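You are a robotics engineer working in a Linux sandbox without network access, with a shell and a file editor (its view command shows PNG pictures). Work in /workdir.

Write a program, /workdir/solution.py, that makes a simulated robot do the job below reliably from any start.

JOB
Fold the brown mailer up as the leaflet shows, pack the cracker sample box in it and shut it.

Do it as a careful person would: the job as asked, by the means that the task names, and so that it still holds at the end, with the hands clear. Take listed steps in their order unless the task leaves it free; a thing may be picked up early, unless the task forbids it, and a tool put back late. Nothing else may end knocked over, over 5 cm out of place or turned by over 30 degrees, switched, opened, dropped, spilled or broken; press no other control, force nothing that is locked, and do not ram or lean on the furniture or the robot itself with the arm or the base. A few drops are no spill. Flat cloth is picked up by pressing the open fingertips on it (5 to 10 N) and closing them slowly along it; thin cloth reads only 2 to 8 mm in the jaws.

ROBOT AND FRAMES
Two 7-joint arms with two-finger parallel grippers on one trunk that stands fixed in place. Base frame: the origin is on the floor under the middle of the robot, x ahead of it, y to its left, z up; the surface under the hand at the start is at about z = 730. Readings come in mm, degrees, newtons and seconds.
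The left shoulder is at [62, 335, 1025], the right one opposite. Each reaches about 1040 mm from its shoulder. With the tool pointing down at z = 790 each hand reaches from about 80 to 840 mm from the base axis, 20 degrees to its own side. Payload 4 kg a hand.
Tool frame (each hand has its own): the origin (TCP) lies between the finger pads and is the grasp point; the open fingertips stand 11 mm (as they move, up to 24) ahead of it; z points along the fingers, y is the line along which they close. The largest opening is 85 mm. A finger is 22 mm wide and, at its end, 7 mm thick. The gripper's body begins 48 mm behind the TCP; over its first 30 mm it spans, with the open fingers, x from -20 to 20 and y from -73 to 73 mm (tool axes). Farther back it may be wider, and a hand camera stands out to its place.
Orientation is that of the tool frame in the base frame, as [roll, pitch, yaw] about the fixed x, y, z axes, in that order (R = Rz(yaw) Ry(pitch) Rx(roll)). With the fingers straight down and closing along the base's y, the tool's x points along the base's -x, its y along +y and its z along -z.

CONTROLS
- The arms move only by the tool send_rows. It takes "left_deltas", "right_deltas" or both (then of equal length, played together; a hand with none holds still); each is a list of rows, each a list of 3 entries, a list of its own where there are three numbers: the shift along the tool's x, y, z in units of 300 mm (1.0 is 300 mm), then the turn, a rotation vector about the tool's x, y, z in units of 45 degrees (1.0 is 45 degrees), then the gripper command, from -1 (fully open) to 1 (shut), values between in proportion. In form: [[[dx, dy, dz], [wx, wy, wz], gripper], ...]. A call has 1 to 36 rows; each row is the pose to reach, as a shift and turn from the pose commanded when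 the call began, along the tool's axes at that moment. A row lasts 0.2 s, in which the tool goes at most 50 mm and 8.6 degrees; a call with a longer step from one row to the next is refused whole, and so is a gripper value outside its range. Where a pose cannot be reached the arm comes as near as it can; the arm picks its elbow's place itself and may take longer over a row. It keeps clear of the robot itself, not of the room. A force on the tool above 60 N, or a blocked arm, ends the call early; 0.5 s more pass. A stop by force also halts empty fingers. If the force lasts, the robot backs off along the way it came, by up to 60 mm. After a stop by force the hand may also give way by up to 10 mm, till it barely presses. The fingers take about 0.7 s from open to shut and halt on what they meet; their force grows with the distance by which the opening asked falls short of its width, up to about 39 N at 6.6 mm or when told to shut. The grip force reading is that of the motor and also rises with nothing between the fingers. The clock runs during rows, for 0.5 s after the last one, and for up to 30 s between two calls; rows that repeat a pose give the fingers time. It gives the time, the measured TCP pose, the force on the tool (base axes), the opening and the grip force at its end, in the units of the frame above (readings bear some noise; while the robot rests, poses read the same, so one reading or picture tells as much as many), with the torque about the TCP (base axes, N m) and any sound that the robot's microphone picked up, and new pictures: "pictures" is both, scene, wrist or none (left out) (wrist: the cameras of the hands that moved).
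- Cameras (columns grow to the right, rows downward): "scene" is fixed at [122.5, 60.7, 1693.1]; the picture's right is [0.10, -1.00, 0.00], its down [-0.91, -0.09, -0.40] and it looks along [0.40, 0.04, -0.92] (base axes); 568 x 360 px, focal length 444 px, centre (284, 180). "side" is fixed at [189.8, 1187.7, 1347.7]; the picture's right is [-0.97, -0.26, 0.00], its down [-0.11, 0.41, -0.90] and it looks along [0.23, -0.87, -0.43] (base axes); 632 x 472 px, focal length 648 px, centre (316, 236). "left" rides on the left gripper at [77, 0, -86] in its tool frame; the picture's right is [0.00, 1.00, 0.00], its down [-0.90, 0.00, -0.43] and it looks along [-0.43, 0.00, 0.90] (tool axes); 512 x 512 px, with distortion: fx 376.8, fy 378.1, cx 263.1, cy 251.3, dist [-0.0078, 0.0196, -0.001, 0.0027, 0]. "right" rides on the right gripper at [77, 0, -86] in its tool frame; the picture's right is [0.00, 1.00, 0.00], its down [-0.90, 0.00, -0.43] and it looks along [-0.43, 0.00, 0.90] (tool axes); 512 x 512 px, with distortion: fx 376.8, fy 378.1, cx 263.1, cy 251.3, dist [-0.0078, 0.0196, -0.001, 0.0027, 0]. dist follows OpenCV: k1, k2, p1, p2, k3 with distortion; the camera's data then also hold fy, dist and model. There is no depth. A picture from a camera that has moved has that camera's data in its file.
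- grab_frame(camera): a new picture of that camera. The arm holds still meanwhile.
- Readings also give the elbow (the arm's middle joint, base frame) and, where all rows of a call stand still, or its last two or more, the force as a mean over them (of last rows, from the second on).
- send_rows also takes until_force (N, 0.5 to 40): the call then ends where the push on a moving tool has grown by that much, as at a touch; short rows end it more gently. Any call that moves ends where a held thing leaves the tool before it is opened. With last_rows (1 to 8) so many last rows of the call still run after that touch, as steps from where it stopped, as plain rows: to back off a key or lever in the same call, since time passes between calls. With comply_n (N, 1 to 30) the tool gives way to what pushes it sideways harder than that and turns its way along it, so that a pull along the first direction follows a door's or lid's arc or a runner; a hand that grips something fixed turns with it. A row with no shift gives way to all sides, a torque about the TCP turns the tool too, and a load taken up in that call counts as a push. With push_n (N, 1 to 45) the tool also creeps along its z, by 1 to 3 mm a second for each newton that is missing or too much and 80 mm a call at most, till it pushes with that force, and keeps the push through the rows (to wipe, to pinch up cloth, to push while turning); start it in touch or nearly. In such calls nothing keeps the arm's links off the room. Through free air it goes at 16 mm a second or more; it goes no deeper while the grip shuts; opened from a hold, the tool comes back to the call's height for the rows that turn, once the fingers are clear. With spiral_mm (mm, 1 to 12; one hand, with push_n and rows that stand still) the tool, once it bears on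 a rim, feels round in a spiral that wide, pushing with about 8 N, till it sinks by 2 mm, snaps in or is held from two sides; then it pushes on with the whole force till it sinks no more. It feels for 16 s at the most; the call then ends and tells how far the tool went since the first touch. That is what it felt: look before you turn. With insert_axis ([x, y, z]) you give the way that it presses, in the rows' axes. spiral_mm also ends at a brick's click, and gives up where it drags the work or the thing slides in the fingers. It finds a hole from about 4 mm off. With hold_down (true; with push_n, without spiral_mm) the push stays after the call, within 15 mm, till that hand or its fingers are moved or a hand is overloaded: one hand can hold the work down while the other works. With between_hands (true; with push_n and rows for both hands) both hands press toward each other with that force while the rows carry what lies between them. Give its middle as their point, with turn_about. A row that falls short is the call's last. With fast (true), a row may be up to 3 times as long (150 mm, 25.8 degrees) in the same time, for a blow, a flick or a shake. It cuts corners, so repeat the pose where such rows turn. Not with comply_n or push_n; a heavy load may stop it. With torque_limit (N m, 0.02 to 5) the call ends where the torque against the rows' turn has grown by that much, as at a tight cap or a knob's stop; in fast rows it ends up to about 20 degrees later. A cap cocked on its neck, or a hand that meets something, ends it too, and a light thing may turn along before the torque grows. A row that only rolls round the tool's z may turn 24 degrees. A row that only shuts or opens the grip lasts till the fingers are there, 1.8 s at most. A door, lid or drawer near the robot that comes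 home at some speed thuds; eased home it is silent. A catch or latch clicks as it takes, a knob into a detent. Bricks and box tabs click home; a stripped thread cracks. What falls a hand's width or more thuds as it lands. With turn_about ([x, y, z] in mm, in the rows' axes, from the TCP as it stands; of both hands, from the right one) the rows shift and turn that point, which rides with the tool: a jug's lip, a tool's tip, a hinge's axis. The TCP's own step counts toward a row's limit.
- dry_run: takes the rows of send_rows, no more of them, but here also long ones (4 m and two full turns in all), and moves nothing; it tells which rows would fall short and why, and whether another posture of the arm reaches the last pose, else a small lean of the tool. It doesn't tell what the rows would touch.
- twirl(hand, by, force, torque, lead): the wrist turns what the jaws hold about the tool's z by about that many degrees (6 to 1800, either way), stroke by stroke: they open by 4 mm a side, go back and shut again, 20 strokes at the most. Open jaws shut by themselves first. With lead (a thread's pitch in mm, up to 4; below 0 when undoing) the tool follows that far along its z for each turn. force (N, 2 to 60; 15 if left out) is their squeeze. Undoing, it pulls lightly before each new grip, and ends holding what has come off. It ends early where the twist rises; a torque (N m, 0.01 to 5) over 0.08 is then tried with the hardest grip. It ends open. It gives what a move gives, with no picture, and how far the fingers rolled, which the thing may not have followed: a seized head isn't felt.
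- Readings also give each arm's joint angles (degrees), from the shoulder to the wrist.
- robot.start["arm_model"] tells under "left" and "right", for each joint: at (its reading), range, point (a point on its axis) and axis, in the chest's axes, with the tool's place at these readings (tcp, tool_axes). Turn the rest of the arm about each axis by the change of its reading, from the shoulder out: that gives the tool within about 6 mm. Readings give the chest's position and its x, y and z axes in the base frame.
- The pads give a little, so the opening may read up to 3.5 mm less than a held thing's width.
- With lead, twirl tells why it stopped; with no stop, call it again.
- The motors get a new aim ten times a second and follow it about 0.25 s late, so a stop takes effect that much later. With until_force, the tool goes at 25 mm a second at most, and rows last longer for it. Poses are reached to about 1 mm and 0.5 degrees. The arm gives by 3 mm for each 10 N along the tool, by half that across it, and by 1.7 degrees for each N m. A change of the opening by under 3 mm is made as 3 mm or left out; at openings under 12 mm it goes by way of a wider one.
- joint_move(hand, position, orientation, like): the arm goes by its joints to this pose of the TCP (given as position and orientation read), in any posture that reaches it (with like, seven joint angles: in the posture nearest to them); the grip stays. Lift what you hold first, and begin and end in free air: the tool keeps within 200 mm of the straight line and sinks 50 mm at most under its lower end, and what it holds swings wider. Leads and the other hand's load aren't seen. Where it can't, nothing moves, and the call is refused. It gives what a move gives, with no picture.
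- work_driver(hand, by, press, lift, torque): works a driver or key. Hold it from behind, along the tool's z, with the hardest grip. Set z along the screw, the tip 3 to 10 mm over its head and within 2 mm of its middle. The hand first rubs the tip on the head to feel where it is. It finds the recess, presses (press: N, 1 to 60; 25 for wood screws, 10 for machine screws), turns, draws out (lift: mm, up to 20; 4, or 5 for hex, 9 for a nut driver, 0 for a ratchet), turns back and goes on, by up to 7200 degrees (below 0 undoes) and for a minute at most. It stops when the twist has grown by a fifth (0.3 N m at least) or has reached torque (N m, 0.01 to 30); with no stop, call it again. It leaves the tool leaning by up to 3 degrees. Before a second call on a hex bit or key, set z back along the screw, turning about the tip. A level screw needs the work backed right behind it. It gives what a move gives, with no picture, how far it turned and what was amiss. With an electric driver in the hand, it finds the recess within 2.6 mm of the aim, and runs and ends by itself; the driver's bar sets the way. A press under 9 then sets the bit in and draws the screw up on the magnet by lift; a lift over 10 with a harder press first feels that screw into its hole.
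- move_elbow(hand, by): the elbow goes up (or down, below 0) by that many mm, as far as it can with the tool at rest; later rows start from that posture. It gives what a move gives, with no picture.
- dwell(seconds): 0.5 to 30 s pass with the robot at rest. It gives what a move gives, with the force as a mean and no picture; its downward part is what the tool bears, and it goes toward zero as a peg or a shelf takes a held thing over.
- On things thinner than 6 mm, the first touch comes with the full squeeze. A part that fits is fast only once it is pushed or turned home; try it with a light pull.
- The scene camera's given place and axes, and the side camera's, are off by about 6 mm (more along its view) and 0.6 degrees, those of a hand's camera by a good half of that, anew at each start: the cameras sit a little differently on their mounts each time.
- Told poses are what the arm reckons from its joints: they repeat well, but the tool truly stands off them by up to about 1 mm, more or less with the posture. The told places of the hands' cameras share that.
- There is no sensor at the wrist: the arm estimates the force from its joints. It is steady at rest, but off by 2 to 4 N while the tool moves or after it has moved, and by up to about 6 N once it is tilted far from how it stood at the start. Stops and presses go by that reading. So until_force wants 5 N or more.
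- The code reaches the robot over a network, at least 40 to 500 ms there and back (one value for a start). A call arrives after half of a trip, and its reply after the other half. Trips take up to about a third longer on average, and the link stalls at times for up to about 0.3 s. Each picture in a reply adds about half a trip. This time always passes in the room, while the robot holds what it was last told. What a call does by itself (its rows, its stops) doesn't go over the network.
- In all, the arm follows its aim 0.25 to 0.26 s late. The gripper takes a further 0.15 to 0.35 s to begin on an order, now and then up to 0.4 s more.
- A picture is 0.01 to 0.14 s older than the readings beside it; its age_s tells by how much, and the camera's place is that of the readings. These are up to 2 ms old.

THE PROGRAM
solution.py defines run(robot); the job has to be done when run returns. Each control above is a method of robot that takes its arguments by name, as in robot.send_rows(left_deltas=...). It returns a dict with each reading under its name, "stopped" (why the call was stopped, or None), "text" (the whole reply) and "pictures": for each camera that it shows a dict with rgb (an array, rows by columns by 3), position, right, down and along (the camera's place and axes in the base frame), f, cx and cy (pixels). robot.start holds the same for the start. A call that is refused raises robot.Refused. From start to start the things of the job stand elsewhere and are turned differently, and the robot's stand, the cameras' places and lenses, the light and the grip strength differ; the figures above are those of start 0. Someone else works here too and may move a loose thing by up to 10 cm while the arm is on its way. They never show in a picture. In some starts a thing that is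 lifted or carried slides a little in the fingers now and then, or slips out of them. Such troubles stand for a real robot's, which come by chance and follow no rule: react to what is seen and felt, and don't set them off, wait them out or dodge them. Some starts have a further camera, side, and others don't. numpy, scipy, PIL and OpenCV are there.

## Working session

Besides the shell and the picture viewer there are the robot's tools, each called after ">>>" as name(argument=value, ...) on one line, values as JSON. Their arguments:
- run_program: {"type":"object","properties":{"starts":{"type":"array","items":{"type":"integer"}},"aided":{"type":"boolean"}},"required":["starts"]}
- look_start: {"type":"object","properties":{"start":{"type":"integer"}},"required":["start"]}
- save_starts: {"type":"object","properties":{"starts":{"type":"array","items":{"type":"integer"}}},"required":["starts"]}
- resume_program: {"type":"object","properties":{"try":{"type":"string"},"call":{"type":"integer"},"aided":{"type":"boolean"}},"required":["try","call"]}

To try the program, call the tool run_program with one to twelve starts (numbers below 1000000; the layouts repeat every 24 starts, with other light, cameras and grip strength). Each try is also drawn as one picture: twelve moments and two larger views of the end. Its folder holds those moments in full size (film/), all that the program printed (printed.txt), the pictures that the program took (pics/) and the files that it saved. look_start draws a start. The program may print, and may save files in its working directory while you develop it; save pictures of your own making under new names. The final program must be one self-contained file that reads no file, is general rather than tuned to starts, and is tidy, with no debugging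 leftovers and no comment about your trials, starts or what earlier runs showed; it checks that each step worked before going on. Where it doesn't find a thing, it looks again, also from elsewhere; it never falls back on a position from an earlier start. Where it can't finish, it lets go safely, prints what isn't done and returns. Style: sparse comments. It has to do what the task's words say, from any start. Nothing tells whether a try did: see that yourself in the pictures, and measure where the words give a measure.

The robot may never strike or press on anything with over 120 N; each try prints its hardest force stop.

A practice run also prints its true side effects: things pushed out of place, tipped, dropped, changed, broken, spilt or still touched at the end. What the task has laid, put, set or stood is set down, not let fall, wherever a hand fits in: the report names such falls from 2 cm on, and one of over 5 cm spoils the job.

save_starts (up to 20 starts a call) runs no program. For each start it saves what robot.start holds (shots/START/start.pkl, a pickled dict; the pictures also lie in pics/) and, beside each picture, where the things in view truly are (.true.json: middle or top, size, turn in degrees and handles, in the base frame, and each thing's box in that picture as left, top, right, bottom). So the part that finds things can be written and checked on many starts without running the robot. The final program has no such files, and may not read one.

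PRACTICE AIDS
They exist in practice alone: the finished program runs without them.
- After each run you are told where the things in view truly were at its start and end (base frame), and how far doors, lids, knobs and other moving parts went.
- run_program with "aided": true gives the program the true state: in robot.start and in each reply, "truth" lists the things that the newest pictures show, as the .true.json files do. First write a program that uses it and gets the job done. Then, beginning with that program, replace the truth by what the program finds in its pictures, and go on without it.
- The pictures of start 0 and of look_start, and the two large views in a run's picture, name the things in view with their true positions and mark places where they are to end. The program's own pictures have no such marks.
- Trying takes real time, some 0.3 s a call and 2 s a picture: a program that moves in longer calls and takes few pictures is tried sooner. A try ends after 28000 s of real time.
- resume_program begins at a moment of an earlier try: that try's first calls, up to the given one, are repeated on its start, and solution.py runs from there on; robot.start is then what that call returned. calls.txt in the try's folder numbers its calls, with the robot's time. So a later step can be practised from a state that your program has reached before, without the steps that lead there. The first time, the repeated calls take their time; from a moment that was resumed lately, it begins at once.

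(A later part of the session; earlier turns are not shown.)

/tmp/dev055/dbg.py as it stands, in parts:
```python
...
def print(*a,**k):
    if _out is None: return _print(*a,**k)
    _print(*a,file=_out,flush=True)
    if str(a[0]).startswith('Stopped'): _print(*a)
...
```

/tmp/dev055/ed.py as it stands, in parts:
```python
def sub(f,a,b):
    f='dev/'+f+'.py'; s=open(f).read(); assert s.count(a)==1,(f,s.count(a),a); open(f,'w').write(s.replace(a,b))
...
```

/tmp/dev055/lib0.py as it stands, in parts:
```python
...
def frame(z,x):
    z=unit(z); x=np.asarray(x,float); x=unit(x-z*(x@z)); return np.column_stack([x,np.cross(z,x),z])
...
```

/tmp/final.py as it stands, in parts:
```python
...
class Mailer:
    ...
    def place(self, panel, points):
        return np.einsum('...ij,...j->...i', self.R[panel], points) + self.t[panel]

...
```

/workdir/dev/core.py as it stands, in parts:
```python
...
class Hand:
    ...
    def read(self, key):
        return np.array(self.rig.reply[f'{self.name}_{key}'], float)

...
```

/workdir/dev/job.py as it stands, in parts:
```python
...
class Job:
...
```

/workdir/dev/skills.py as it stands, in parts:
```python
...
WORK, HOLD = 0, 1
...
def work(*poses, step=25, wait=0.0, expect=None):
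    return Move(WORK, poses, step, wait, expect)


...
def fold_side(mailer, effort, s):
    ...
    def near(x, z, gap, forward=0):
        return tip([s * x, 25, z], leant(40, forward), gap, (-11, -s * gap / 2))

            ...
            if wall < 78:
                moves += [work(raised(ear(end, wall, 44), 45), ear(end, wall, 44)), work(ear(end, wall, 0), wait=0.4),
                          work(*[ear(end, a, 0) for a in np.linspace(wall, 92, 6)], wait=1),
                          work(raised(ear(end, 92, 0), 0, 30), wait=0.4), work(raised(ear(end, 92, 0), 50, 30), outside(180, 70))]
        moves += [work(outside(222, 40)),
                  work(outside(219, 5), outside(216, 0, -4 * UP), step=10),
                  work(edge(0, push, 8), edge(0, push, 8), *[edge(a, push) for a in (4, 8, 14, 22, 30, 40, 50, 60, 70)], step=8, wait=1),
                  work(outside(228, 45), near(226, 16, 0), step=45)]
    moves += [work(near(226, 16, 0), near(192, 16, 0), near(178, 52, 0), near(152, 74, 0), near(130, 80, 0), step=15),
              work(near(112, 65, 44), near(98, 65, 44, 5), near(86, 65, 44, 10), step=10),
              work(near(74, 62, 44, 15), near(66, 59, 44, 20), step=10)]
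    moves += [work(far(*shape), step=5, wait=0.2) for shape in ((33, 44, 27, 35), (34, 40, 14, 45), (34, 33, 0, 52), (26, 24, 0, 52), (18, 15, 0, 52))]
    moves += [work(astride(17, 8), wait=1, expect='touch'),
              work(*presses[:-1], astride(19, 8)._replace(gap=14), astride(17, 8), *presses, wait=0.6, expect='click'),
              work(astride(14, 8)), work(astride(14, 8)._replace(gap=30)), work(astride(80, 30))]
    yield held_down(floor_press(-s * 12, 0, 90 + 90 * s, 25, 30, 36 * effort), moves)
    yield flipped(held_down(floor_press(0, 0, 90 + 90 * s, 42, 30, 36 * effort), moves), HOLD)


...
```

```bash
cd /workdir && cat dev/core.py dev/model.py; cat dev/sides.py
```

```text
import re
from collections import namedtuple
from contextlib import suppress
from functools import cached_property, partial
from itertools import product

import cv2
import numpy as np
from scipy.optimize import least_squares
from scipy.spatial.transform import Rotation

TABLE, TRUNK_FRONT = 730.0, 165.0
UP = np.array([0.0, 0.0, 1.0])
JOINT_STIFFNESS = np.array([1200.0] * 4 + [400.0] * 3)
UPPER_ARM, FOREARM, WRIST, REACH = 421.0, 314.0, 309.0, 708.0
PLAIN_POSTURE = [0, 25, -10, 90, 0, 70, 0]
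TOOL_GIVE, MOST_GIVE = np.array([0.15, 0.15, 0.3]), 33.5

Pose = namedtuple('Pose', 'p R gap force', defaults=[None])


class Failed(Exception):
    pass


class OutOfReach(Exception):
    pass


def sin(deg):
    return np.sin(np.radians(deg))


def cos(deg):
    return np.cos(np.radians(deg))


def wrap(deg):
    return (deg + 180) % 360 - 180


def unit(v):
    return np.asarray(v, float) / np.linalg.norm(v, axis=-1, keepdims=True)


def dot(a, b):
    return np.einsum('...i,...i', a, b)


def heading(deg):
    return np.array([cos(deg), sin(deg), 0.0])


def bearing(v):
    return np.degrees(np.arctan2(v[1], v[0]))


def spin(axis, deg):
    x, y, z = axis
    k = np.array([[0, -z, y], [z, 0, -x], [-y, x, 0]], float)
    return np.eye(3) + sin(deg) * k + (1 - cos(deg)) * k @ k


def tip_length(gap):
    return np.sqrt(57 ** 2 - (gap / 2 - 5.2) ** 2) - 32.4


def attitude(camera, lean=0.0, toward=None):
    """Fingers down, camera on the given bearing, then the hand leant toward a bearing."""
    x = heading(camera)
    return spin(heading((camera if toward is None else toward) + 90), lean) @ np.column_stack([x, np.cross(x, UP), -UP])


def tip(p, R, gap=0.0, at=(0.0, 0.0), force=None):
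    """The pose that puts the point `at` of the fingertips' end face on p."""
    return Pose(np.asarray(p, float) - R @ [at[0], at[1], tip_length(gap)], R, gap, force)


class Frame:
    """A place on the table with a turn about the vertical."""

    def __init__(self, x, y, yaw):
        self.o, self.yaw, self.R = np.array([x, y, TABLE]), wrap(yaw), spin(UP, yaw)
        self.spot = np.array([x, y, self.yaw])

    def point(self, p):
        return np.asarray(p, float) @ self.R.T + self.o

    def local(self, p):
        return (np.asarray(p, float) - self.o) @ self.R

    def carry(self, pose):
        return Pose(self.point(pose.p), self.R @ pose.R, pose.gap, None if pose.force is None else self.R @ pose.force)


class Hand:
    def __init__(self, rig, name):
        self.rig, self.name, self.side = rig, name, 1 if name == 'left' else -1
        start = rig.robot.start
        model = start['arm_model'][name]
        axes, chest = np.array(start['chest axes']), np.array(start['chest position'])
        self.zero = np.array(model['at'])
        self.points = np.array(model['point']) @ axes + chest
        self.axes = np.array([unit(a) for a in model['axis']]) @ axes
        self.tcp, self.tool = np.array(model['tcp']) @ axes + chest, (np.array(model['tool_axes']) @ axes).T
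        self.shoulder = self.points[1]
        self.aim, self.most_give = self.pose, MOST_GIVE

    def read(self, key):
        return np.array(self.rig.reply[f'{self.name}_{key}'], float)

    @property
    def pose(self):
        R = Rotation.from_euler('xyz', self.read('orientation'), degrees=True).as_matrix()
        return Pose(self.read('position'), R, float(self.read('grip_width')))

    @property
    def loaded(self):
        return self.aim.gap == GRASP_GAP and GRASP_GAP + 2 < self.pose.gap

    def forward(self, q):
        R, t, points, axes = np.eye(3), np.zeros(3), [], []
        for point, axis, turn in zip(self.points, self.axes, q - self.zero):
            points.append(R @ point + t)
            axes.append(R @ axis)
            R = R @ spin(axis, turn)
            t = points[-1] - R @ point
        p, points, axes = R @ self.tcp + t, np.array(points), np.array(axes)
        return p, R @ self.tool, points, np.vstack([np.cross(axes, p - points).T, axes.T])

    def solve(self, pose, q=None):
        q = self.read('joint angles') if q is None else np.array(q, float)
        scale = np.array([1 / 300] * 3 + [1] * 3)
        for _ in range(20):
            p, R, _, J = self.forward(q)
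            error = scale * np.r_[pose.p - p, Rotation.from_matrix(pose.R @ R.T).as_rotvec()]
            if error @ error < 1e-6:
                break
            J = J * scale[:, None]
            step = np.degrees(J.T @ np.linalg.solve(J @ J.T + 1e-3 * np.eye(6), error))
            q += step * min(1, 20 / np.abs(step).max())
        return q

    def pressing(self, pose):
        """The aim at which the yielding arm stands at pose and exerts its force."""
        force = pose.force
        if force is None:
            return pose
        J = self.forward(self.solve(pose))[3]
        give = J @ (J[:3].T @ force / 1000 / JOINT_STIFFNESS)
        give[:3] += pose.R @ (TOOL_GIVE * (pose.R.T @ force))
        give /= max(1, np.linalg.norm(give[:3]) / self.most_give)
        return Pose(pose.p + give[:3], Rotation.from_rotvec(give[3:]).as_matrix() @ pose.R, pose.gap)

    def line(self, poses, step=45.0, turn=8.0, start=None):
        last, path = start or self.aim, []
        for pose in poses:
            twist = Rotation.from_matrix(last.R.T @ pose.R).as_rotvec()
            n = int(max(np.linalg.norm(pose.p - last.p) / step, np.degrees(np.linalg.norm(twist)) / turn) - 1e-6) + 1
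            for s in np.arange(1, n + 1) / n:
                path.append(Pose(last.p + s * (pose.p - last.p), last.R @ Rotation.from_rotvec(s * twist).as_matrix(), pose.gap))
            last = pose
        return path

    def posture(self, tcp, camera, fingers):
        """Wrist, forearm direction, wrist bend and wrist roll over runs of poses, with the elbow up."""
        wrist = tcp - WRIST * fingers
        reach = np.linalg.norm(wrist - self.shoulder, axis=-1, keepdims=True)
        out = unit(wrist - self.shoulder)
        across = unit(np.cross(UP, out))
        dip = np.clip((FOREARM ** 2 - UPPER_ARM ** 2 + reach ** 2) / (2 * reach * FOREARM), -1, 1)
        forearm = dip * out - np.sqrt(1 - dip ** 2) * np.cross(out, across)
        hinge = np.cross(forearm, fingers)
        twist = np.arctan2(dot(np.cross(across, hinge), forearm), dot(across, hinge))
        roll = np.arctan2(dot(hinge, camera), dot(hinge, np.cross(camera, fingers))) - twist
        roll += np.sin(twist) * np.linalg.norm(hinge, axis=-1)
        return wrist, forearm, np.degrees(np.arccos(np.clip(dot(forearm, fingers), -1, 1))), np.unwrap(wrap(np.degrees(roll)), period=360)

    def stretched(self, pose):
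        """The pose with the hand leant toward the shoulder as far as the arm's reach demands."""
        far, home = np.linalg.norm(self.shoulder - pose.p), unit(self.shoulder - pose.p)
        most = np.arccos(np.clip((far ** 2 + WRIST ** 2 - REACH ** 2) / (2 * far * WRIST), -1, 1))
        lean = np.degrees(np.arccos(-pose.R[:, 2] @ home) - most)
        return pose._replace(R=spin(unit(np.cross(home, pose.R[:, 2])), max(lean, 0)) @ pose.R)

    def flights(self, goal, height=0.0):
        """Up, across and down to goal, rolling either way; first the way that leaves the wrist less wound."""
        a, b = (self.stretched(pose._replace(p=np.r_[pose.p[:2], TABLE + height])) if pose.p[2] < TABLE + height else pose for pose in (self.aim, goal))
        axis = np.cross(a.R[:, 2], b.R[:, 2])
        swing = np.degrees(np.arctan2(np.linalg.norm(axis), a.R[:, 2] @ b.R[:, 2]))
        axis = unit(axis) if swing > 1e-3 else UP
        roll = bearing((spin(axis, swing) @ a.R).T @ b.R[:, 0])
        options = []
        for r in (roll, roll - np.copysign(360, roll)):
            n = int(max(np.linalg.norm(b.p - a.p) / 45, np.hypot(r, swing) / 7.9)) + 1
            across = [Pose(a.p + s * (b.p - a.p), spin(axis, s * swing) @ a.R @ spin(UP, s * r), b.gap) for s in np.arange(n + 1) / n]
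            R = np.array([pose.R for pose in across])
            rolls = self.posture(np.array([pose.p for pose in across]), R[..., 0], R[..., 2])[3]
            wound = rolls[-1] + 360 * round((-self.side * self.read('joint angles')[[4, 6]].sum() - rolls[0]) / 360)
            options.append((abs(wound), [a] * bool(a.p[2] > self.aim.p[2]) + across[1:] + [goal] * bool(b.p[2] > goal.p[2])))
        return [path for _, path in sorted(options, key=lambda option: option[0])]

    def reaches(self, path):
        sample = [path[i] for i in np.unique(np.linspace(0, len(path) - 1, 36).round().astype(int))]
        try:
            text = self.rig.robot.dry_run(**{f'{self.name}_deltas': self.rows(sample)})['text']
        except self.rig.robot.Refused:
            return False
        if not text.startswith('every'): print('   dry',re.sub(r', [\d, ]*, |\(1 is at the shoulder\)','..',text)[:150])  #DEV
        return 'fall short' not in text or 'other arm' in text

    @property
    def wound(self):
        q = self.read('joint angles')
        return min(q[1], q[5]) < 0 or np.abs(q[[0, 2, 4]]).max() > 80

    def unwind(self):
        """Takes the arm to its plain posture for the present pose."""
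        print('UNWIND',self.name,self.read('joint angles').astype(int))  #DEV
        orientation = Rotation.from_matrix(self.aim.R).as_euler('xyz', degrees=True).tolist()
        try:
            self.rig.reply = self.rig.robot.joint_move(hand=self.name, position=self.aim.p.tolist(), orientation=orientation, like=PLAIN_POSTURE)
        except self.rig.robot.Refused:
            return
        print('    to',self.read('joint angles').astype(int)); trace(self.rig)  #DEV
        self.aim = self.pose._replace(gap=self.aim.gap)

    def rows(self, path):
        (p, R), rows, last = self.aim[:2], [], np.zeros(3)
        for pose in path:
            turn = Rotation.from_matrix(R.T @ pose.R).as_rotvec(degrees=True)
            last = turn - 360 * unit(turn) if np.linalg.norm(turn - last) > 180 else turn
            rows.append([(R.T @ (pose.p - p) / 300).tolist(), (last / 45).tolist(), float(np.clip(1 - pose.gap / 42.5, -1, 1))])
        return rows

    def go(self, *poses, step=45.0, turn=8.0, **options):
        return self.rig.play({self: self.line(poses, step, turn)}, **options)


class Rig:
    def __init__(self, robot):
        self.robot, self.reply, self.clicks = robot, robot.start, 0
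        self.left, self.right = Hand(self, 'left'), Hand(self, 'right')
        restore(self)  #DEV

    def play(self, paths, carrying=False, **options):
        """Plays the hands' paths together; False if the robot was stopped on the way."""
        n, done = max(map(len, paths.values())), 0
        paths = {hand: path + path[-1:] * (n - len(path)) for hand, path in paths.items()}
        while done < n:
            parts = {hand: hand.line(path[done:done + 1], 49, 8.5) for hand, path in paths.items()}
            lead = max(map(len, parts.values()))
            end = min(n, done + max(1, 37 - lead), *(i for hand, path in paths.items() for i in range(done + 1, n)
                                                    if np.trace(hand.aim.R.T @ path[i].R) < 1 + 2 * cos(160)))
            parts = {hand: (part + part[-1:] * (lead - len(part)) + paths[hand][done + 1:end])[:36] for hand, part in parts.items()}
            self.reply = self.robot.send_rows(**{f'{hand.name}_deltas': hand.rows(part) for hand, part in parts.items()}, **options)
            stopped, text = self.reply['stopped'], self.reply['text']
            self.clicks += text.count('click')
            cut = re.search(r'(?:stopped in|as far as the arm can:) row (\d+)', text)
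            for hand in self.left, self.right:
                if hand in parts:
                    hand.aim = parts[hand][:cut and int(cut[1])][-1]
                elif stopped:
                    paths[hand] = [hand.aim] * n
                if stopped or f'{hand.name} hand out of reach' in text:
                    hand.aim = hand.pose._replace(gap=hand.aim.gap)
            trace(self)  #DEV
            # Card that springs off both fingertips is reported like a lost load.
            if stopped and (carrying or 'left the tool' not in stopped):
                return False
            done = done + max(1, int(cut[1]) - lead) if cut else end
            done = min(done, n - 1) if stopped else done
        return True


def card_panels():
    """name: (parent, point on the crease, bearing away from the crease, outline), all on the flat blank."""
    def box(x0, x1, y0, y1):
        return [(x0, y0), (x1, y0), (x1, y1), (x0, y1)]

    tuck = [(82, 234.1), (82, 264), (76, 276), (62, 281.5)]
    panels = {'floor': (None, (0, 0), 0, box(-98.3, 98.3, -61.4, 61.4)),
              'front': ('floor', (0, -61.4), -90, box(-95, 95, -114.5, -61.4)),
              'back': ('floor', (0, 61.4), 90, box(-95, 95, 61.4, 114.1)),
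              'lid': ('back', (0, 114.1), 90, box(-87, 87, 114.1, 234.1)),
              'tuck': ('lid', (0, 234.1), 90, tuck + [(-x, y) for x, y in tuck[::-1]])}
    ear = [(95, 63.5), (152.5, 63.5), (152.5, 97), (128, 110), (95, 113)]
    for s, side in SIDES.items():
        half = {'front ear': ('front', 95, [(x, -y) for x, y in ear]),
                'back ear': ('back', 95, ear),
                'wing': ('lid', 87, [(87, 116), (101, 123.5), (113, 135.5), (123, 151.5), (131, 168), (131, 213), (87, 228)]),
                'outer': ('floor', 98.3, box(98.3, 151.3, -61.4, 61.4)),
                'top': (f'{side} outer', 151.3, box(151.3, 158.2, -58.5, 58.5)),
                'inner': (f'{side} top', 158.2, [(158.2, -58.5), (209.5, -56), (209.5, 56), (158.2, 58.5)]),
                'front tab': (f'{side} inner', 209.5, box(209.5, 211.6, -43, -22)),
                'back tab': (f'{side} inner', 209.5, box(209.5, 211.6, 22, 43))}
        for name, (parent, crease, outline) in half.items():
            panels[f'{side} {name}'] = (parent, (s * crease, 0), 90 - 90 * s, [(s * x, y) for x, y in outline])
    return {name: (parent, np.array([*at, CARD / 2]), heading(away - 90), np.c_[outline, np.full(len(outline), CARD / 2)])
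            for name, (parent, at, away, outline) in panels.items()}


def card_edges():
    """Rows of panel number, point and direction along all panel edges."""
    rows = []
    for i, (_, _, _, outline) in enumerate(PANELS.values()):
        for a, b in zip(outline, np.roll(outline, -1, 0)):
            n = int(np.linalg.norm(b - a) / 6)
            rows += [[i, *(a + (b - a) * (k + 0.5) / n), *unit(b - a)] for k in range(n)]
    return np.array(rows)


CARD = 2.6
SIDES = {1: 'right', -1: 'left'}
PANELS = card_panels()
BROAD = 'front', 'back', 'lid', 'tuck', 'left wing', 'right wing'
EDGES = card_edges()
CORNERS = np.array([[i, x, y, z] for i, panel in enumerate(PANELS.values()) for x, y, _ in panel[3] for z in (0, CARD)])


class Mailer:
    """The jointed card: x, y and yaw of its floor, and the angle of each crease."""

    def __init__(self, values):
        self.values = dict.fromkeys(PANELS, 0.0) | values
        self.frame = Frame(self['x'], self['y'], self['yaw'])
        placed = {None: (self.frame.R, self.frame.o)}
        for name, (parent, at, axis, _) in PANELS.items():
            R, t = placed[parent]
            turned = R @ spin(axis, self[name]) if self[name] else R
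            placed[name] = turned, t + (R - turned) @ at
        self.R, self.t = (np.array([placed[name][k] for name in PANELS]) for k in (0, 1))

    def __getitem__(self, name):
        return self.values[name]

    def changed(self, values):
        return Mailer(self.values | values)

    def moved(self, spot):
        return self.changed(dict(zip(('x', 'y', 'yaw'), spot)))

    def holds(self, point):
        return np.all(np.abs(self.frame.local(point))[:2] < [90, 58])

    def place(self, panel, points):
        return np.einsum('...ij,...j->...i', self.R[panel], points) + self.t[panel]

    def corners(self, name):
        return self.place(list(PANELS).index(name), PANELS[name][3])

    def rim(self, rows=slice(None), face=0.0):
        return self.place(EDGES[rows, 0].astype(int), EDGES[rows, 1:4] + np.multiply.outer(face, CARD / 2 * UP))

    def silhouette(self, view):
        mask = np.zeros(view.warmth.shape, np.uint8)
        corners = self.place(CORNERS[:, 0].astype(int), CORNERS[:, 1:])
        pixels = np.round(view.project(corners) * 16).astype(np.int32)
        for i in range(len(PANELS)):
            cv2.fillConvexPoly(mask, cv2.convexHull(pixels[CORNERS[:, 0] == i]), 1, shift=4)
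        return mask
import sys,glob,re
for f in sorted(sum((glob.glob(f'runs/{r}_start*/log.txt') for r in sys.argv[1:]),[])):
    st=-1;ang={};rows=[]
    def flush():
        w=[r for r in rows if r[0]==hand]
        i=[k for k,r in enumerate(w) if r[2]<1]
        if not i or len(w)<i[-1]+8: return
        w=w[i[-1]+2:]; s=1 if st==5 else -1; k='r' if s>0 else 'l'; a=w[0][5]
        print(f[5:-8].ljust(12),st,hand,f'off {s*w[0][4][0]:3} {w[0][4][1]:2}',' '.join(f'{n}{a.get(n)}' for n in('F','B',k+'fe',k+'be',k+'o',k+'t',k+'i')),'Fz',*(r[3][2] for r in w[:7]),'|',*(r[3][2] for r in w[7:-3]),'| Fx',s*w[6][3][0],s*w[-4][3][0],'d',w[-4][1])
    for l in open(f):
        if l.startswith('CHECKPOINT'): st=int(l.split()[1])
        if l.startswith('PLAN'): rows=[]; hand=l.split()[-2][0]; mv=l.split()[-1]!='0'
        ang.update({k:int(v) for k,v in re.findall(r'(\w+)=(-?\d+)',l)})
        m=re.match(r' +\d+s (.) \S+ \S+ \S+ d(\d+) g([\d.]+)/\d+ F (\S+) (\S+) (\S+) \|[^|]*(?:\| (\S+) (\S+))?',l)
        if m: rows.append((m[1],int(m[2]),float(m[3]),[int(x) for x in m.groups()[3:6]],[int(x or 0) for x in m.groups()[6:]],dict(ang)))
        if l.startswith('MEASURE') and st in(5,6) and not mv: flush()
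```

```bash
cd /workdir && cat dev/inj2.py dev/mk.py dev/final.py dev/ed.py; cat dev/plan.py
```

```text
# scratch: before packing, the robot itself puts the cracker box at an awkward place
_make=Job.make; _survey=Job.survey; INJ={}
def awkward(room,mailer,reach,yaw):
    S=np.array(list(product(range(200,900,10),range(-550,400,10),[yaw])),float); P=placed(S,list(product((-70,40),(-27,27),[0])))
    ok=(room.inland(P).min(1)>12)&(room.off_leaflet(P).min(1)>20)&(np.linalg.norm(S[:,:2]-mailer.frame.o[:2],axis=1)>215)&(np.linalg.norm(S[:,:2]-room.crackers.o[:2],axis=1)<200)
    S=S[ok]; d=np.min([np.linalg.norm(S[:,:2]-h.shoulder[:2],axis=1) for h in room.hands],0)
    k=(np.abs(d-reach)+.05*np.linalg.norm(S[:,:2]-room.crackers.o[:2],axis=1)).argmin(); return Frame(*S[k]),d[k]
def survey(self):
    _survey(self); K={(543,148):(715,-42),(574,232):(750,25),(619,154):(745,109),(601,-102):(200,-154),(634,-165):(200,-164),(626,218):(760,-130)}
    INJ['k']=next((v for k,v in K.items() if np.linalg.norm(self.mailer.frame.o[:2]-k)<7),None)
Job.survey=survey
def make(self,step):
    if step.fold is lay_in and INJ['k']:
        place,d=awkward(self.room,self.mailer,*INJ['k']); print('The injection:',place.spot,round(d))
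        hand=min(self.hands,key=lambda h:np.linalg.norm(place.o-h.shoulder))
        for _ in range(3):
            with suppress(OutOfReach):
                if self.carry(place,hand): break
    return _make(self,step)
Job.make=make
# mk.py [stop=N] [run step]: builds solution.py; with run and step, prints the call to resume from
import sys,pickle,base64,os
rest=[a for a in sys.argv[1:] if '=' not in a]; opts=dict(a.split('=') for a in sys.argv[1:] if '=' in a); saved=''
if rest:
    d='runs/'+rest[0]; s=pickle.load(open(d+'/state.pkl','rb'))[int(rest[1])]
    calls=[l.split() for l in open(d+'/calls.txt') if l.split()[0].isdigit()]
    print('resume',rest[0],min(calls,key=lambda l:abs(float(l[1])-s['t']))[:4]); saved=base64.b64encode(pickle.dumps(s)).decode()
open('solution.py','w').write(''.join(open(f'dev/{p}.py').read() for p in 'core dbg model sight fit skills plan job'.split())+f'\nSAVED={saved!r}\nSTOP={opts.get("stop",0)}\n'+(open(opts['add']).read() if 'add' in opts else ''))
compile(open('solution.py').read(),'solution.py','exec')
import re,sys
src=''.join(open(f'dev/{p}.py').read() for p in 'core model sight fit skills plan job'.split())
src=src.replace("        if not resumed(self):  #DEV\n            self.survey()\n","        self.survey()\n")
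src=''.join(l for l in src.splitlines(True) if '#DEV' not in l)
compile(src,'s','exec'); open(sys.argv[1] if len(sys.argv)>1 else 'solution.py','w').write(src)
def sub(f,a,b):
    f='dev/'+f+'.py'; s=open(f).read(); assert s.count(a)==1,(f,s.count(a),a); open(f,'w').write(s.replace(a,b))
def block(f,a,z,b):
    f='dev/'+f+'.py'; s=open(f).read(); i=s.index(a); j=s.index(z,i+1) if z else len(s); open(f,'w').write(s[:i]+b+s[j:])


# Balls that cover a hand: x, y, distance behind the TCP, radius.
HAND_BALLS = np.array([[0, 0, -10, 22], [0, 25, 20, 28], [0, -25, 20, 28], [0, 46, 68, 32], [0, -46, 68, 32], [72, 0, 105, 34],
                       [-20, 0, 110, 40], [35, 0, 150, 56], [0, 0, 225, 60], [0, 0, 309, 75]], float)
CRACKERS_MIDDLE = np.array([-15.0, 0.0, 0.0])
Plan = namedtuple('Plan', 'strain spot moves hands route')


def strain(value, fine, limit):
    """0 where the value is fine, 1 at its limit, and steeply more beyond."""
    return np.maximum((value - fine) / (limit - fine), 0) ** 3


def turned(spots, vectors):
    c, s = cos(spots[..., 2:]), sin(spots[..., 2:])
    x, y, z = np.asarray(vectors).T
    return np.stack([c * x - s * y, s * x + c * y, z + 0 * c], -1)


def placed(spots, points):
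    """Points of the mailer's frame as they stand at each spot (x, y, yaw)."""
    return turned(spots, points) + (spots * [1, 1, 0] + TABLE * UP)[..., None, :]


def between(a, b, count):
    change = b - a
    change[..., 2] = wrap(change[..., 2])
    return a[..., None, :] + np.linspace(0, 1, count)[:, None] * change[..., None, :]


def travel(a, b):
    return np.hypot(np.linalg.norm((b - a)[..., :2], axis=-1), 2 * wrap((b - a)[..., 2]))


def glide(stops):
    """Spots along these stops, set close at both ends so that the standing panels aren't jolted."""
    stops = np.array(stops)
    stops[:, 2] = np.unwrap(stops[:, 2], period=360)
    gone = np.r_[0, travel(stops[:-1], stops[1:]).cumsum()]
    eased = gone[-1] * sin(np.linspace(0, 90, int(gone[-1] / 8) + 6)) ** 2
    return np.column_stack([np.interp(eased, gone, values) for values in stops.T])


def hand_balls(poses):
    return np.array([pose.p + (HAND_BALLS[:, :3] * [1, 1, -1]) @ pose.R.T for pose in poses])


class Room:
    """What is known of the table and the things on it, and where on it each fold can be made."""

    def __init__(self, hands, edges, leaflet, crackers):
        self.hands, self.edges, self.leaflet, self.crackers = hands, edges, leaflet, crackers

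    def with_crackers(self, crackers):
        return Room(self.hands, self.edges, self.leaflet, crackers)

    def inland(self, points):
        return (self.edges[:, 3] - points @ self.edges[:, :3].T).min(-1, initial=1000)

    def off_leaflet(self, points):
        """The distance from the leaflet's stand and from the back of the table behind it."""
        x, y, z = np.moveaxis(self.leaflet.local(points), -1, 0)
        stand = np.maximum.reduce([np.abs(x) - 210, z - 265, 0.47 * z - 0.88 * (y + 96)])
        return np.minimum(stand, 125 - y - 0.15 * np.abs(x))

    def on_table(self, points):
        return (self.inland(points) > 0) & (self.off_leaflet(points) > 0)

    def off_crackers(self, points):
        return (np.abs(self.crackers.local(points) - CRACKERS_MIDDLE) - [55, 27, 28]).max(-1)

    def clearance(self, points):
        return np.minimum(self.off_leaflet(points), self.off_crackers(points) if self.crackers else np.inf)

    def passes(self, path):
        room = (self.off_leaflet(hand_balls(path)) - HAND_BALLS[:, 3]).min(1)
        return room.min() >= min(15, room[0], room[-1]) - 2

    def crowding(self, mailer, spots):
        """The strain of having the mailer at these spots."""
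        rim = placed(spots, mailer.frame.local(mailer.rim(slice(None, None, 7))))
        return (strain(self.clearance(rim).min(-1), 35, 8) + strain(self.inland(placed(spots, PANELS['floor'][3])).min(-1), 25, -10)
                + strain(self.inland(rim).min(-1), 0, -160) + strain(rim[..., 0].min(-1) - TRUNK_FRONT, 35, 8))

    def hemming(self, mailer, spots):
        """The strain of picking the cracker box up beside the mailer at these spots."""
        rim = placed(spots, mailer.frame.local(mailer.rim(slice(None, None, 5))))
        x, y, z = np.moveaxis(np.abs(self.crackers.local(rim)), -1, 0)
        return strain(np.where(z > 70, np.hypot(x, y) - 100, np.maximum(x, y) - 55).min(-1), 25, 0)

    def reaching(self, hand, spots, poses):
        """The strain of going through these poses of the mailer's frame, for each run of spots."""
        def runs(values):
            return values.reshape(len(spots), -1, 3)

        p, R = np.array([pose.p for pose in poses]), np.array([pose.R for pose in poses])
        wrist, forearm, bend, roll = hand.posture(runs(placed(spots, p)), runs(turned(spots, R[..., 0])), runs(turned(spots, R[..., 2])))
        reach = np.linalg.norm(wrist - hand.shoulder, axis=-1)
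        total = (strain(reach.max(1), 630, 725) + strain(reach.min(1), 350, 250) + strain(bend.max(1), 92, 120)
                 + strain(np.abs(roll).max(1), 115, 180) + strain(wrist[..., 0].min(1), 260, 130)
                 + strain(np.linalg.norm((wrist - FOREARM * forearm)[..., :2], axis=-1).min(1), 300, 235))
        pressed = [pose.p for pose in poses if pose.force is not None and pose.force[2] < -35]
        if pressed:
            total += strain(np.linalg.norm(runs(placed(spots, pressed)) - hand.shoulder, axis=-1).max(1), 730, 880)
        soles = [pose.p + s * (pose.gap / 2 + 7) * pose.R[:, 1] for pose in poses for s in (1, -1)
                 if pose.p[2] < 24 and pose.force is not None and pose.force[2] < -3]
        if soles:
            total += strain(self.inland(runs(placed(spots, soles))).min(1), 25, -3)
        near = total < 3
        room = self.clearance(placed(spots[near], np.vstack(hand_balls(poses)))) - np.tile(HAND_BALLS[:, 3], len(poses))
        total[near] += strain(room.min((1, 2)), 40, 5)
        return total, np.concatenate([wrist, wrist - 160 * forearm], 1)

    def posing(self, hand, poses):
        """The strain of going through these poses of the base frame."""
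        return self.with_crackers(None).reaching(hand, np.zeros((1, 1, 3)), [raised(pose, -TABLE) for pose in poses])[0][0]

    def hovering(self, hand, pose):
        """The strain of waiting at this pose: well off the leaflet and the wall, and with the elbow not right above the shoulder."""
        balls = hand_balls([pose])[0]
        return (self.posing(hand, [pose]) + strain((self.off_leaflet(balls) - HAND_BALLS[:, 3]).min(), 160, 40)
                + strain(np.linalg.norm(balls[-1] - hand.shoulder - UPPER_ARM * UP), 400, 270))

    def lookout(self, hand, target):
        poses = [viewpoint(hand, target, *turn) for turn in ((0, 0), (-20, 0), (20, 0), (-20, -15), (10, 35), (40, 25), (-20, 70))]
        return poses[np.argmin([self.hovering(hand, pose) + 0.03 * k for k, pose in enumerate(poses)])]

    def refuge(self, hand, points):
        """A pose in which this hand leaves the other room to work at these points."""
        limit = max(hand.side * point[1] for point in points)
        poses = [tip([x, hand.side * (limit + aside), TABLE + 300], attitude(hand.side * 90, 5), 85)
                 for x in (260, 320, 390, 460) for aside in (340, 290, 240, 190)]
        return min(poses, key=lambda pose: self.hovering(hand, pose) + strain(hand.side * pose.p[1] - limit, 330, 170))

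    def effort(self, spots, moves, hands):
        total, arms = 0, []
        for role, hand in enumerate(hands):
            poses = []
            for pose in (pose for move in moves if move.role == role for pose in move.poses):
                holding = pose.force is not None and pose.force[2] < -7 and pose.p[2] < 35
                if not poses or holding or np.linalg.norm(pose.p - poses[-1].p) + 200 * np.linalg.norm(pose.R - poses[-1].R) > 35:
                    poses.append(pose)
            if poses:
                cost, arm = self.reaching(hand, spots[:, None], poses)
                total, arms = total + cost, arms + [arm]
        if len(arms) == 2:
            near = total < 3
            a, b = (arm[near] for arm in arms)
            total[near] += strain(np.linalg.norm(a[:, :, None] - b[:, None], axis=-1).min((1, 2)), 200, 130)
            total[near] += strain(hands[0].side * (a[..., 1].mean(1) - b[..., 1].mean(1)), 280, 80)
        return total

    def options(self, spots, variants, workers):
        """For each spot the least strain of any variant with any worker, and which that is."""
        ways = [(moves, (hand, *(other for other in self.hands if other is not hand))) for moves in variants for hand in workers]
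        costs = np.array([self.effort(spots, *way) + 0.004 * k for k, way in enumerate(ways)])
        return costs.min(0), [ways[k] for k in costs.argmin(0)]

    def lattice(self, cell, yaws):
        spots = np.array(list(product(range(250, 800, cell), range(-450, 500, cell), yaws)), float)
        centres = spots * [1, 1, 0] + TABLE * UP
        return spots[(self.inland(centres) > 60) & (self.clearance(centres) > 80)]

    def route(self, mailer, goal):
        """The strain and the legs (hand, grip, spots) of sliding the mailer to goal."""
        here = mailer.frame.spot
        vias = np.vstack([between(here, goal, 5)[1:4], self.lattice(50, range(-180, 180, 20))])
        detour = (travel(here, vias) + travel(vias, goal) - travel(here, goal)) / 1000
        vias, detour = vias[np.argsort(detour)[:500]], np.sort(detour)[:500]
        legs = between(here, vias, 7), between(vias, goal, 7)
        whole = np.concatenate(legs, 1)
        base = detour + np.maximum(self.crowding(mailer, whole).max(1) - self.crowding(mailer, here), 0)
        grips = list(product(self.hands, handles(mailer)))
        both, first, second = (np.array([self.reaching(hand, run, [grip])[0] for hand, grip in grips]) for run in (whole, *legs))
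        single, double = base + both.min(0), base + np.maximum(first.min(0), second.min(0)) + 0.3
        if single.min() <= double.min():
            k = single.argmin()
            return single[k], [(*grips[both[:, k].argmin()], [vias[k], goal])]
        k = double.argmin()
        return double[k], [(*grips[first[:, k].argmin()], [vias[k]]), (*grips[second[:, k].argmin()], [goal])]

    def plan(self, mailer, variants, later, packing, shunned=(), bother=0.15):
        """Where and how to make a fold: as the mailer lies if that goes well, else at a spot that also suits the later ones."""
        def shunning(spots):
            hemming = self.hemming(mailer, spots) if packing and not mailer.holds(self.crackers.o) else 0
            return hemming + sum(strain(travel(spots, spot), 160, 10) for spot in shunned)

        here, workers = mailer.frame.spot, self.pickers() if packing else self.hands
        (cost,), (way,) = self.options(here[None], variants, workers)
        best = Plan(cost + shunning(here), here, *way, [])
        if best.strain < bother + 0.2:
            return best
        spots = self.lattice(30, range(-180, 180, 10))
        crowding = self.crowding(mailer, spots) + shunning(spots)
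        spots, crowding = spots[crowding < 1], crowding[crowding < 1]
        costs, ways = self.options(spots, variants, workers)
        short = np.argsort(costs + crowding + travel(here, spots) / 4000)[:400]
        rank, worst = (costs + crowding + travel(here, spots) / 4000)[short], 0
        for others in later:
            worst = np.maximum(worst, self.options(spots[short], others, self.hands)[0])
            rank += np.minimum(worst, 0.4) / 4
        for k in short[np.argsort(rank)[[k for k in (0, 3, 8, 20, 50) if k < len(short)]]]:
            cost, route = self.route(mailer, spots[k])
            best = min(best, Plan(costs[k] + crowding[k] + cost ** 2 + bother, spots[k], *ways[k], route), key=lambda plan: plan.strain)
            if cost < 0.4:
                break
        return best

    def picking(self, hand, spots):
        """The strain of holding the cracker box along each run of spots."""
        free = self.with_crackers(None)
        return np.min([free.reaching(hand, spots, [Pose(GRASP_HEIGHT * UP, attitude(camera), 85)])[0] for camera in (0, 180)], 0)

    def pickers(self):
        costs = [self.picking(hand, self.crackers.spot[None, None])[0] for hand in self.hands]
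        return [hand for hand, cost in zip(self.hands, costs) if cost < min(costs) + 0.3]

    def asides(self, mailer):
        """Scattered places on the fringe of the work for the cracker box, each with its strain and the hand to take it there."""
        here, rim, chosen = self.crackers.spot, mailer.rim(), []
        spots = self.with_crackers(None).lattice(20, self.leaflet.yaw + np.array([0, 90]))
        spots = spots[self.inland(placed(spots, list(product((-65, 65), (-27, 27), [0])))).min(1) > 25]
        for spot in sorted(spots, key=lambda spot: -np.hypot(spot[0] - 560, spot[1])):
            if any(np.linalg.norm((spot - other)[:2]) < 120 for other in chosen):
                continue
            spot[2] = here[2] + wrap(2 * (spot[2] - here[2])) / 2
            run = between(here, spot, 10)
            cost, hand = min(((self.picking(hand, run[None])[0], hand) for hand in self.hands), key=lambda option: option[0])
            lid = min(self.with_crackers(Frame(*stop)).off_crackers(rim[rim[:, 2] > TABLE + 60]).min(initial=99) for stop in run[1:])
            if cost < 0.5 and lid > 60 and self.with_crackers(Frame(*spot)).off_crackers(rim).min() > 35:
                chosen.append(spot)
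                yield cost / 2 + travel(here, spot) / 2500, Frame(*spot), hand

    def carrying(self, mailer, goal, hand):
        """The moves that take the cracker box to goal; into the mailer they go round its lid."""
        x, y, _ = mailer.frame.local(self.crackers.o)
        packing, inside, options = goal is mailer.frame, mailer.holds(self.crackers.o), []
        vias = [[np.copysign(max(abs(x), 230), x), depth, 0] for depth in (y, 0)] if packing and y > 0 and not inside else []
        stops = np.array([self.crackers.o, *map(mailer.frame.point, vias), goal.o])
        shares = np.r_[0, np.linalg.norm(np.diff(stops, axis=0), axis=1).cumsum()]
        rim = mailer.rim()
        crossed = rim[np.linalg.norm((rim[:, None] - np.linspace(stops[0], stops[-1]))[..., :2], axis=-1).min(1) < 90]
        floor, height = CARD * packing, min(crossed[:, 2].max(initial=TABLE) - TABLE + 12, 66)
        for camera, turn in product((0, 180), wrap(goal.yaw - self.crackers.yaw + np.array([0, 180]))):
            run = [Pose(stop + GRASP_HEIGHT * UP, attitude(self.crackers.yaw + camera + turn * share), GRASP_GAP)
                   for stop, share in zip(stops, shares / shares[-1])]
            cost = self.posing(hand, hand.line(run, start=run[0])) + abs(turn) / 1000
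            options.append((cost, [*pick_up(run[0], 68 if inside else 85),
                                   work(*[raised(pose, floor + height) for pose in run[:-1]], expect='crackers'),
                                   *set_down(raised(run[-1], floor), height)]))
        return [move._replace(poses=[*map(hand.stretched, move.poses)]) for move in min(options, key=lambda option: option[0])[1]]
```

```bash
cd /workdir && cp dev/skills.py dev/skills_062.bak && python3 - <<'E'
exec(open('dev/ed.py').read())
sub('skills',"""    moves += [work(near(226, 16, 0), near(192, 16, 0), near(178, 52, 0), near(152, 74, 0), near(130, 80, 0), step=15),
              work(near(112, 65, 44), near(98, 65, 44, 5), near(86, 65, 44, 10), step=10),
""","""    # A panel that is already curled stands lower. The fingers open in stages, so that the one on it keeps its place.
    low = np.interp(mailer[f'{side} inner'], [36, 60], [0, 22]) * (mailer[f'{side} outer'] < 30)
    moves += [work(near(226, 16, 0), near(192, 16, 0), near(178, 52 - low / 2, 0), near(152, 74 - low, 0), near(130, 80 - low, 0), step=15),
              *[work(near(*shape), step=5) for shape in np.linspace((130, 80 - low, 0), (112, 65, 44), 4)[1:]],
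              work(near(98, 65, 44, 5), near(86, 65, 44, 10), step=10),
""")
E
cat > dev/inj3.py <<'E'
# scratch: right wall, first try: old unstaged opening with a late gripper (to practise the recovery); left wall: staged opening with a late gripper
_fold_side=fold_side; _survey=Job.survey; INJ={'k':0}
def survey(self):
    _survey(self); INJ['k']=int(self.mailer.frame.o[0]*7)%3; print('The injection:',INJ['k'])
Job.survey=survey
def fold_side(mailer,effort,s):
    for moves in _fold_side(mailer,effort,s):
        moves=list(moves); i=next(k for k,m in enumerate(moves) if m.role==WORK and abs(m.poses[0].gap-44/3)<.1)
        if effort==1 and s==1 and INJ['k']:
            a,b=moves[i-1].poses[-1],moves[i+2].poses[0]; f=(.55,.99)[INJ['k']-1]
            moves[i:i+4]=[work(b._replace(p=a.p+f*(b.p-a.p),gap=0),b,*moves[i+3].poses,step=10)]
        elif effort==1 and s==-1 and INJ['k']!=1:
            for k in range(i,i+3):
                p=moves[k].poses[0]; moves[k]=work(p._replace(gap=p.gap-44/3),p,step=5)
        yield moves
E
python3 dev/mk.py stop=7 add=dev/inj3.py
```

```text
(no output)
```

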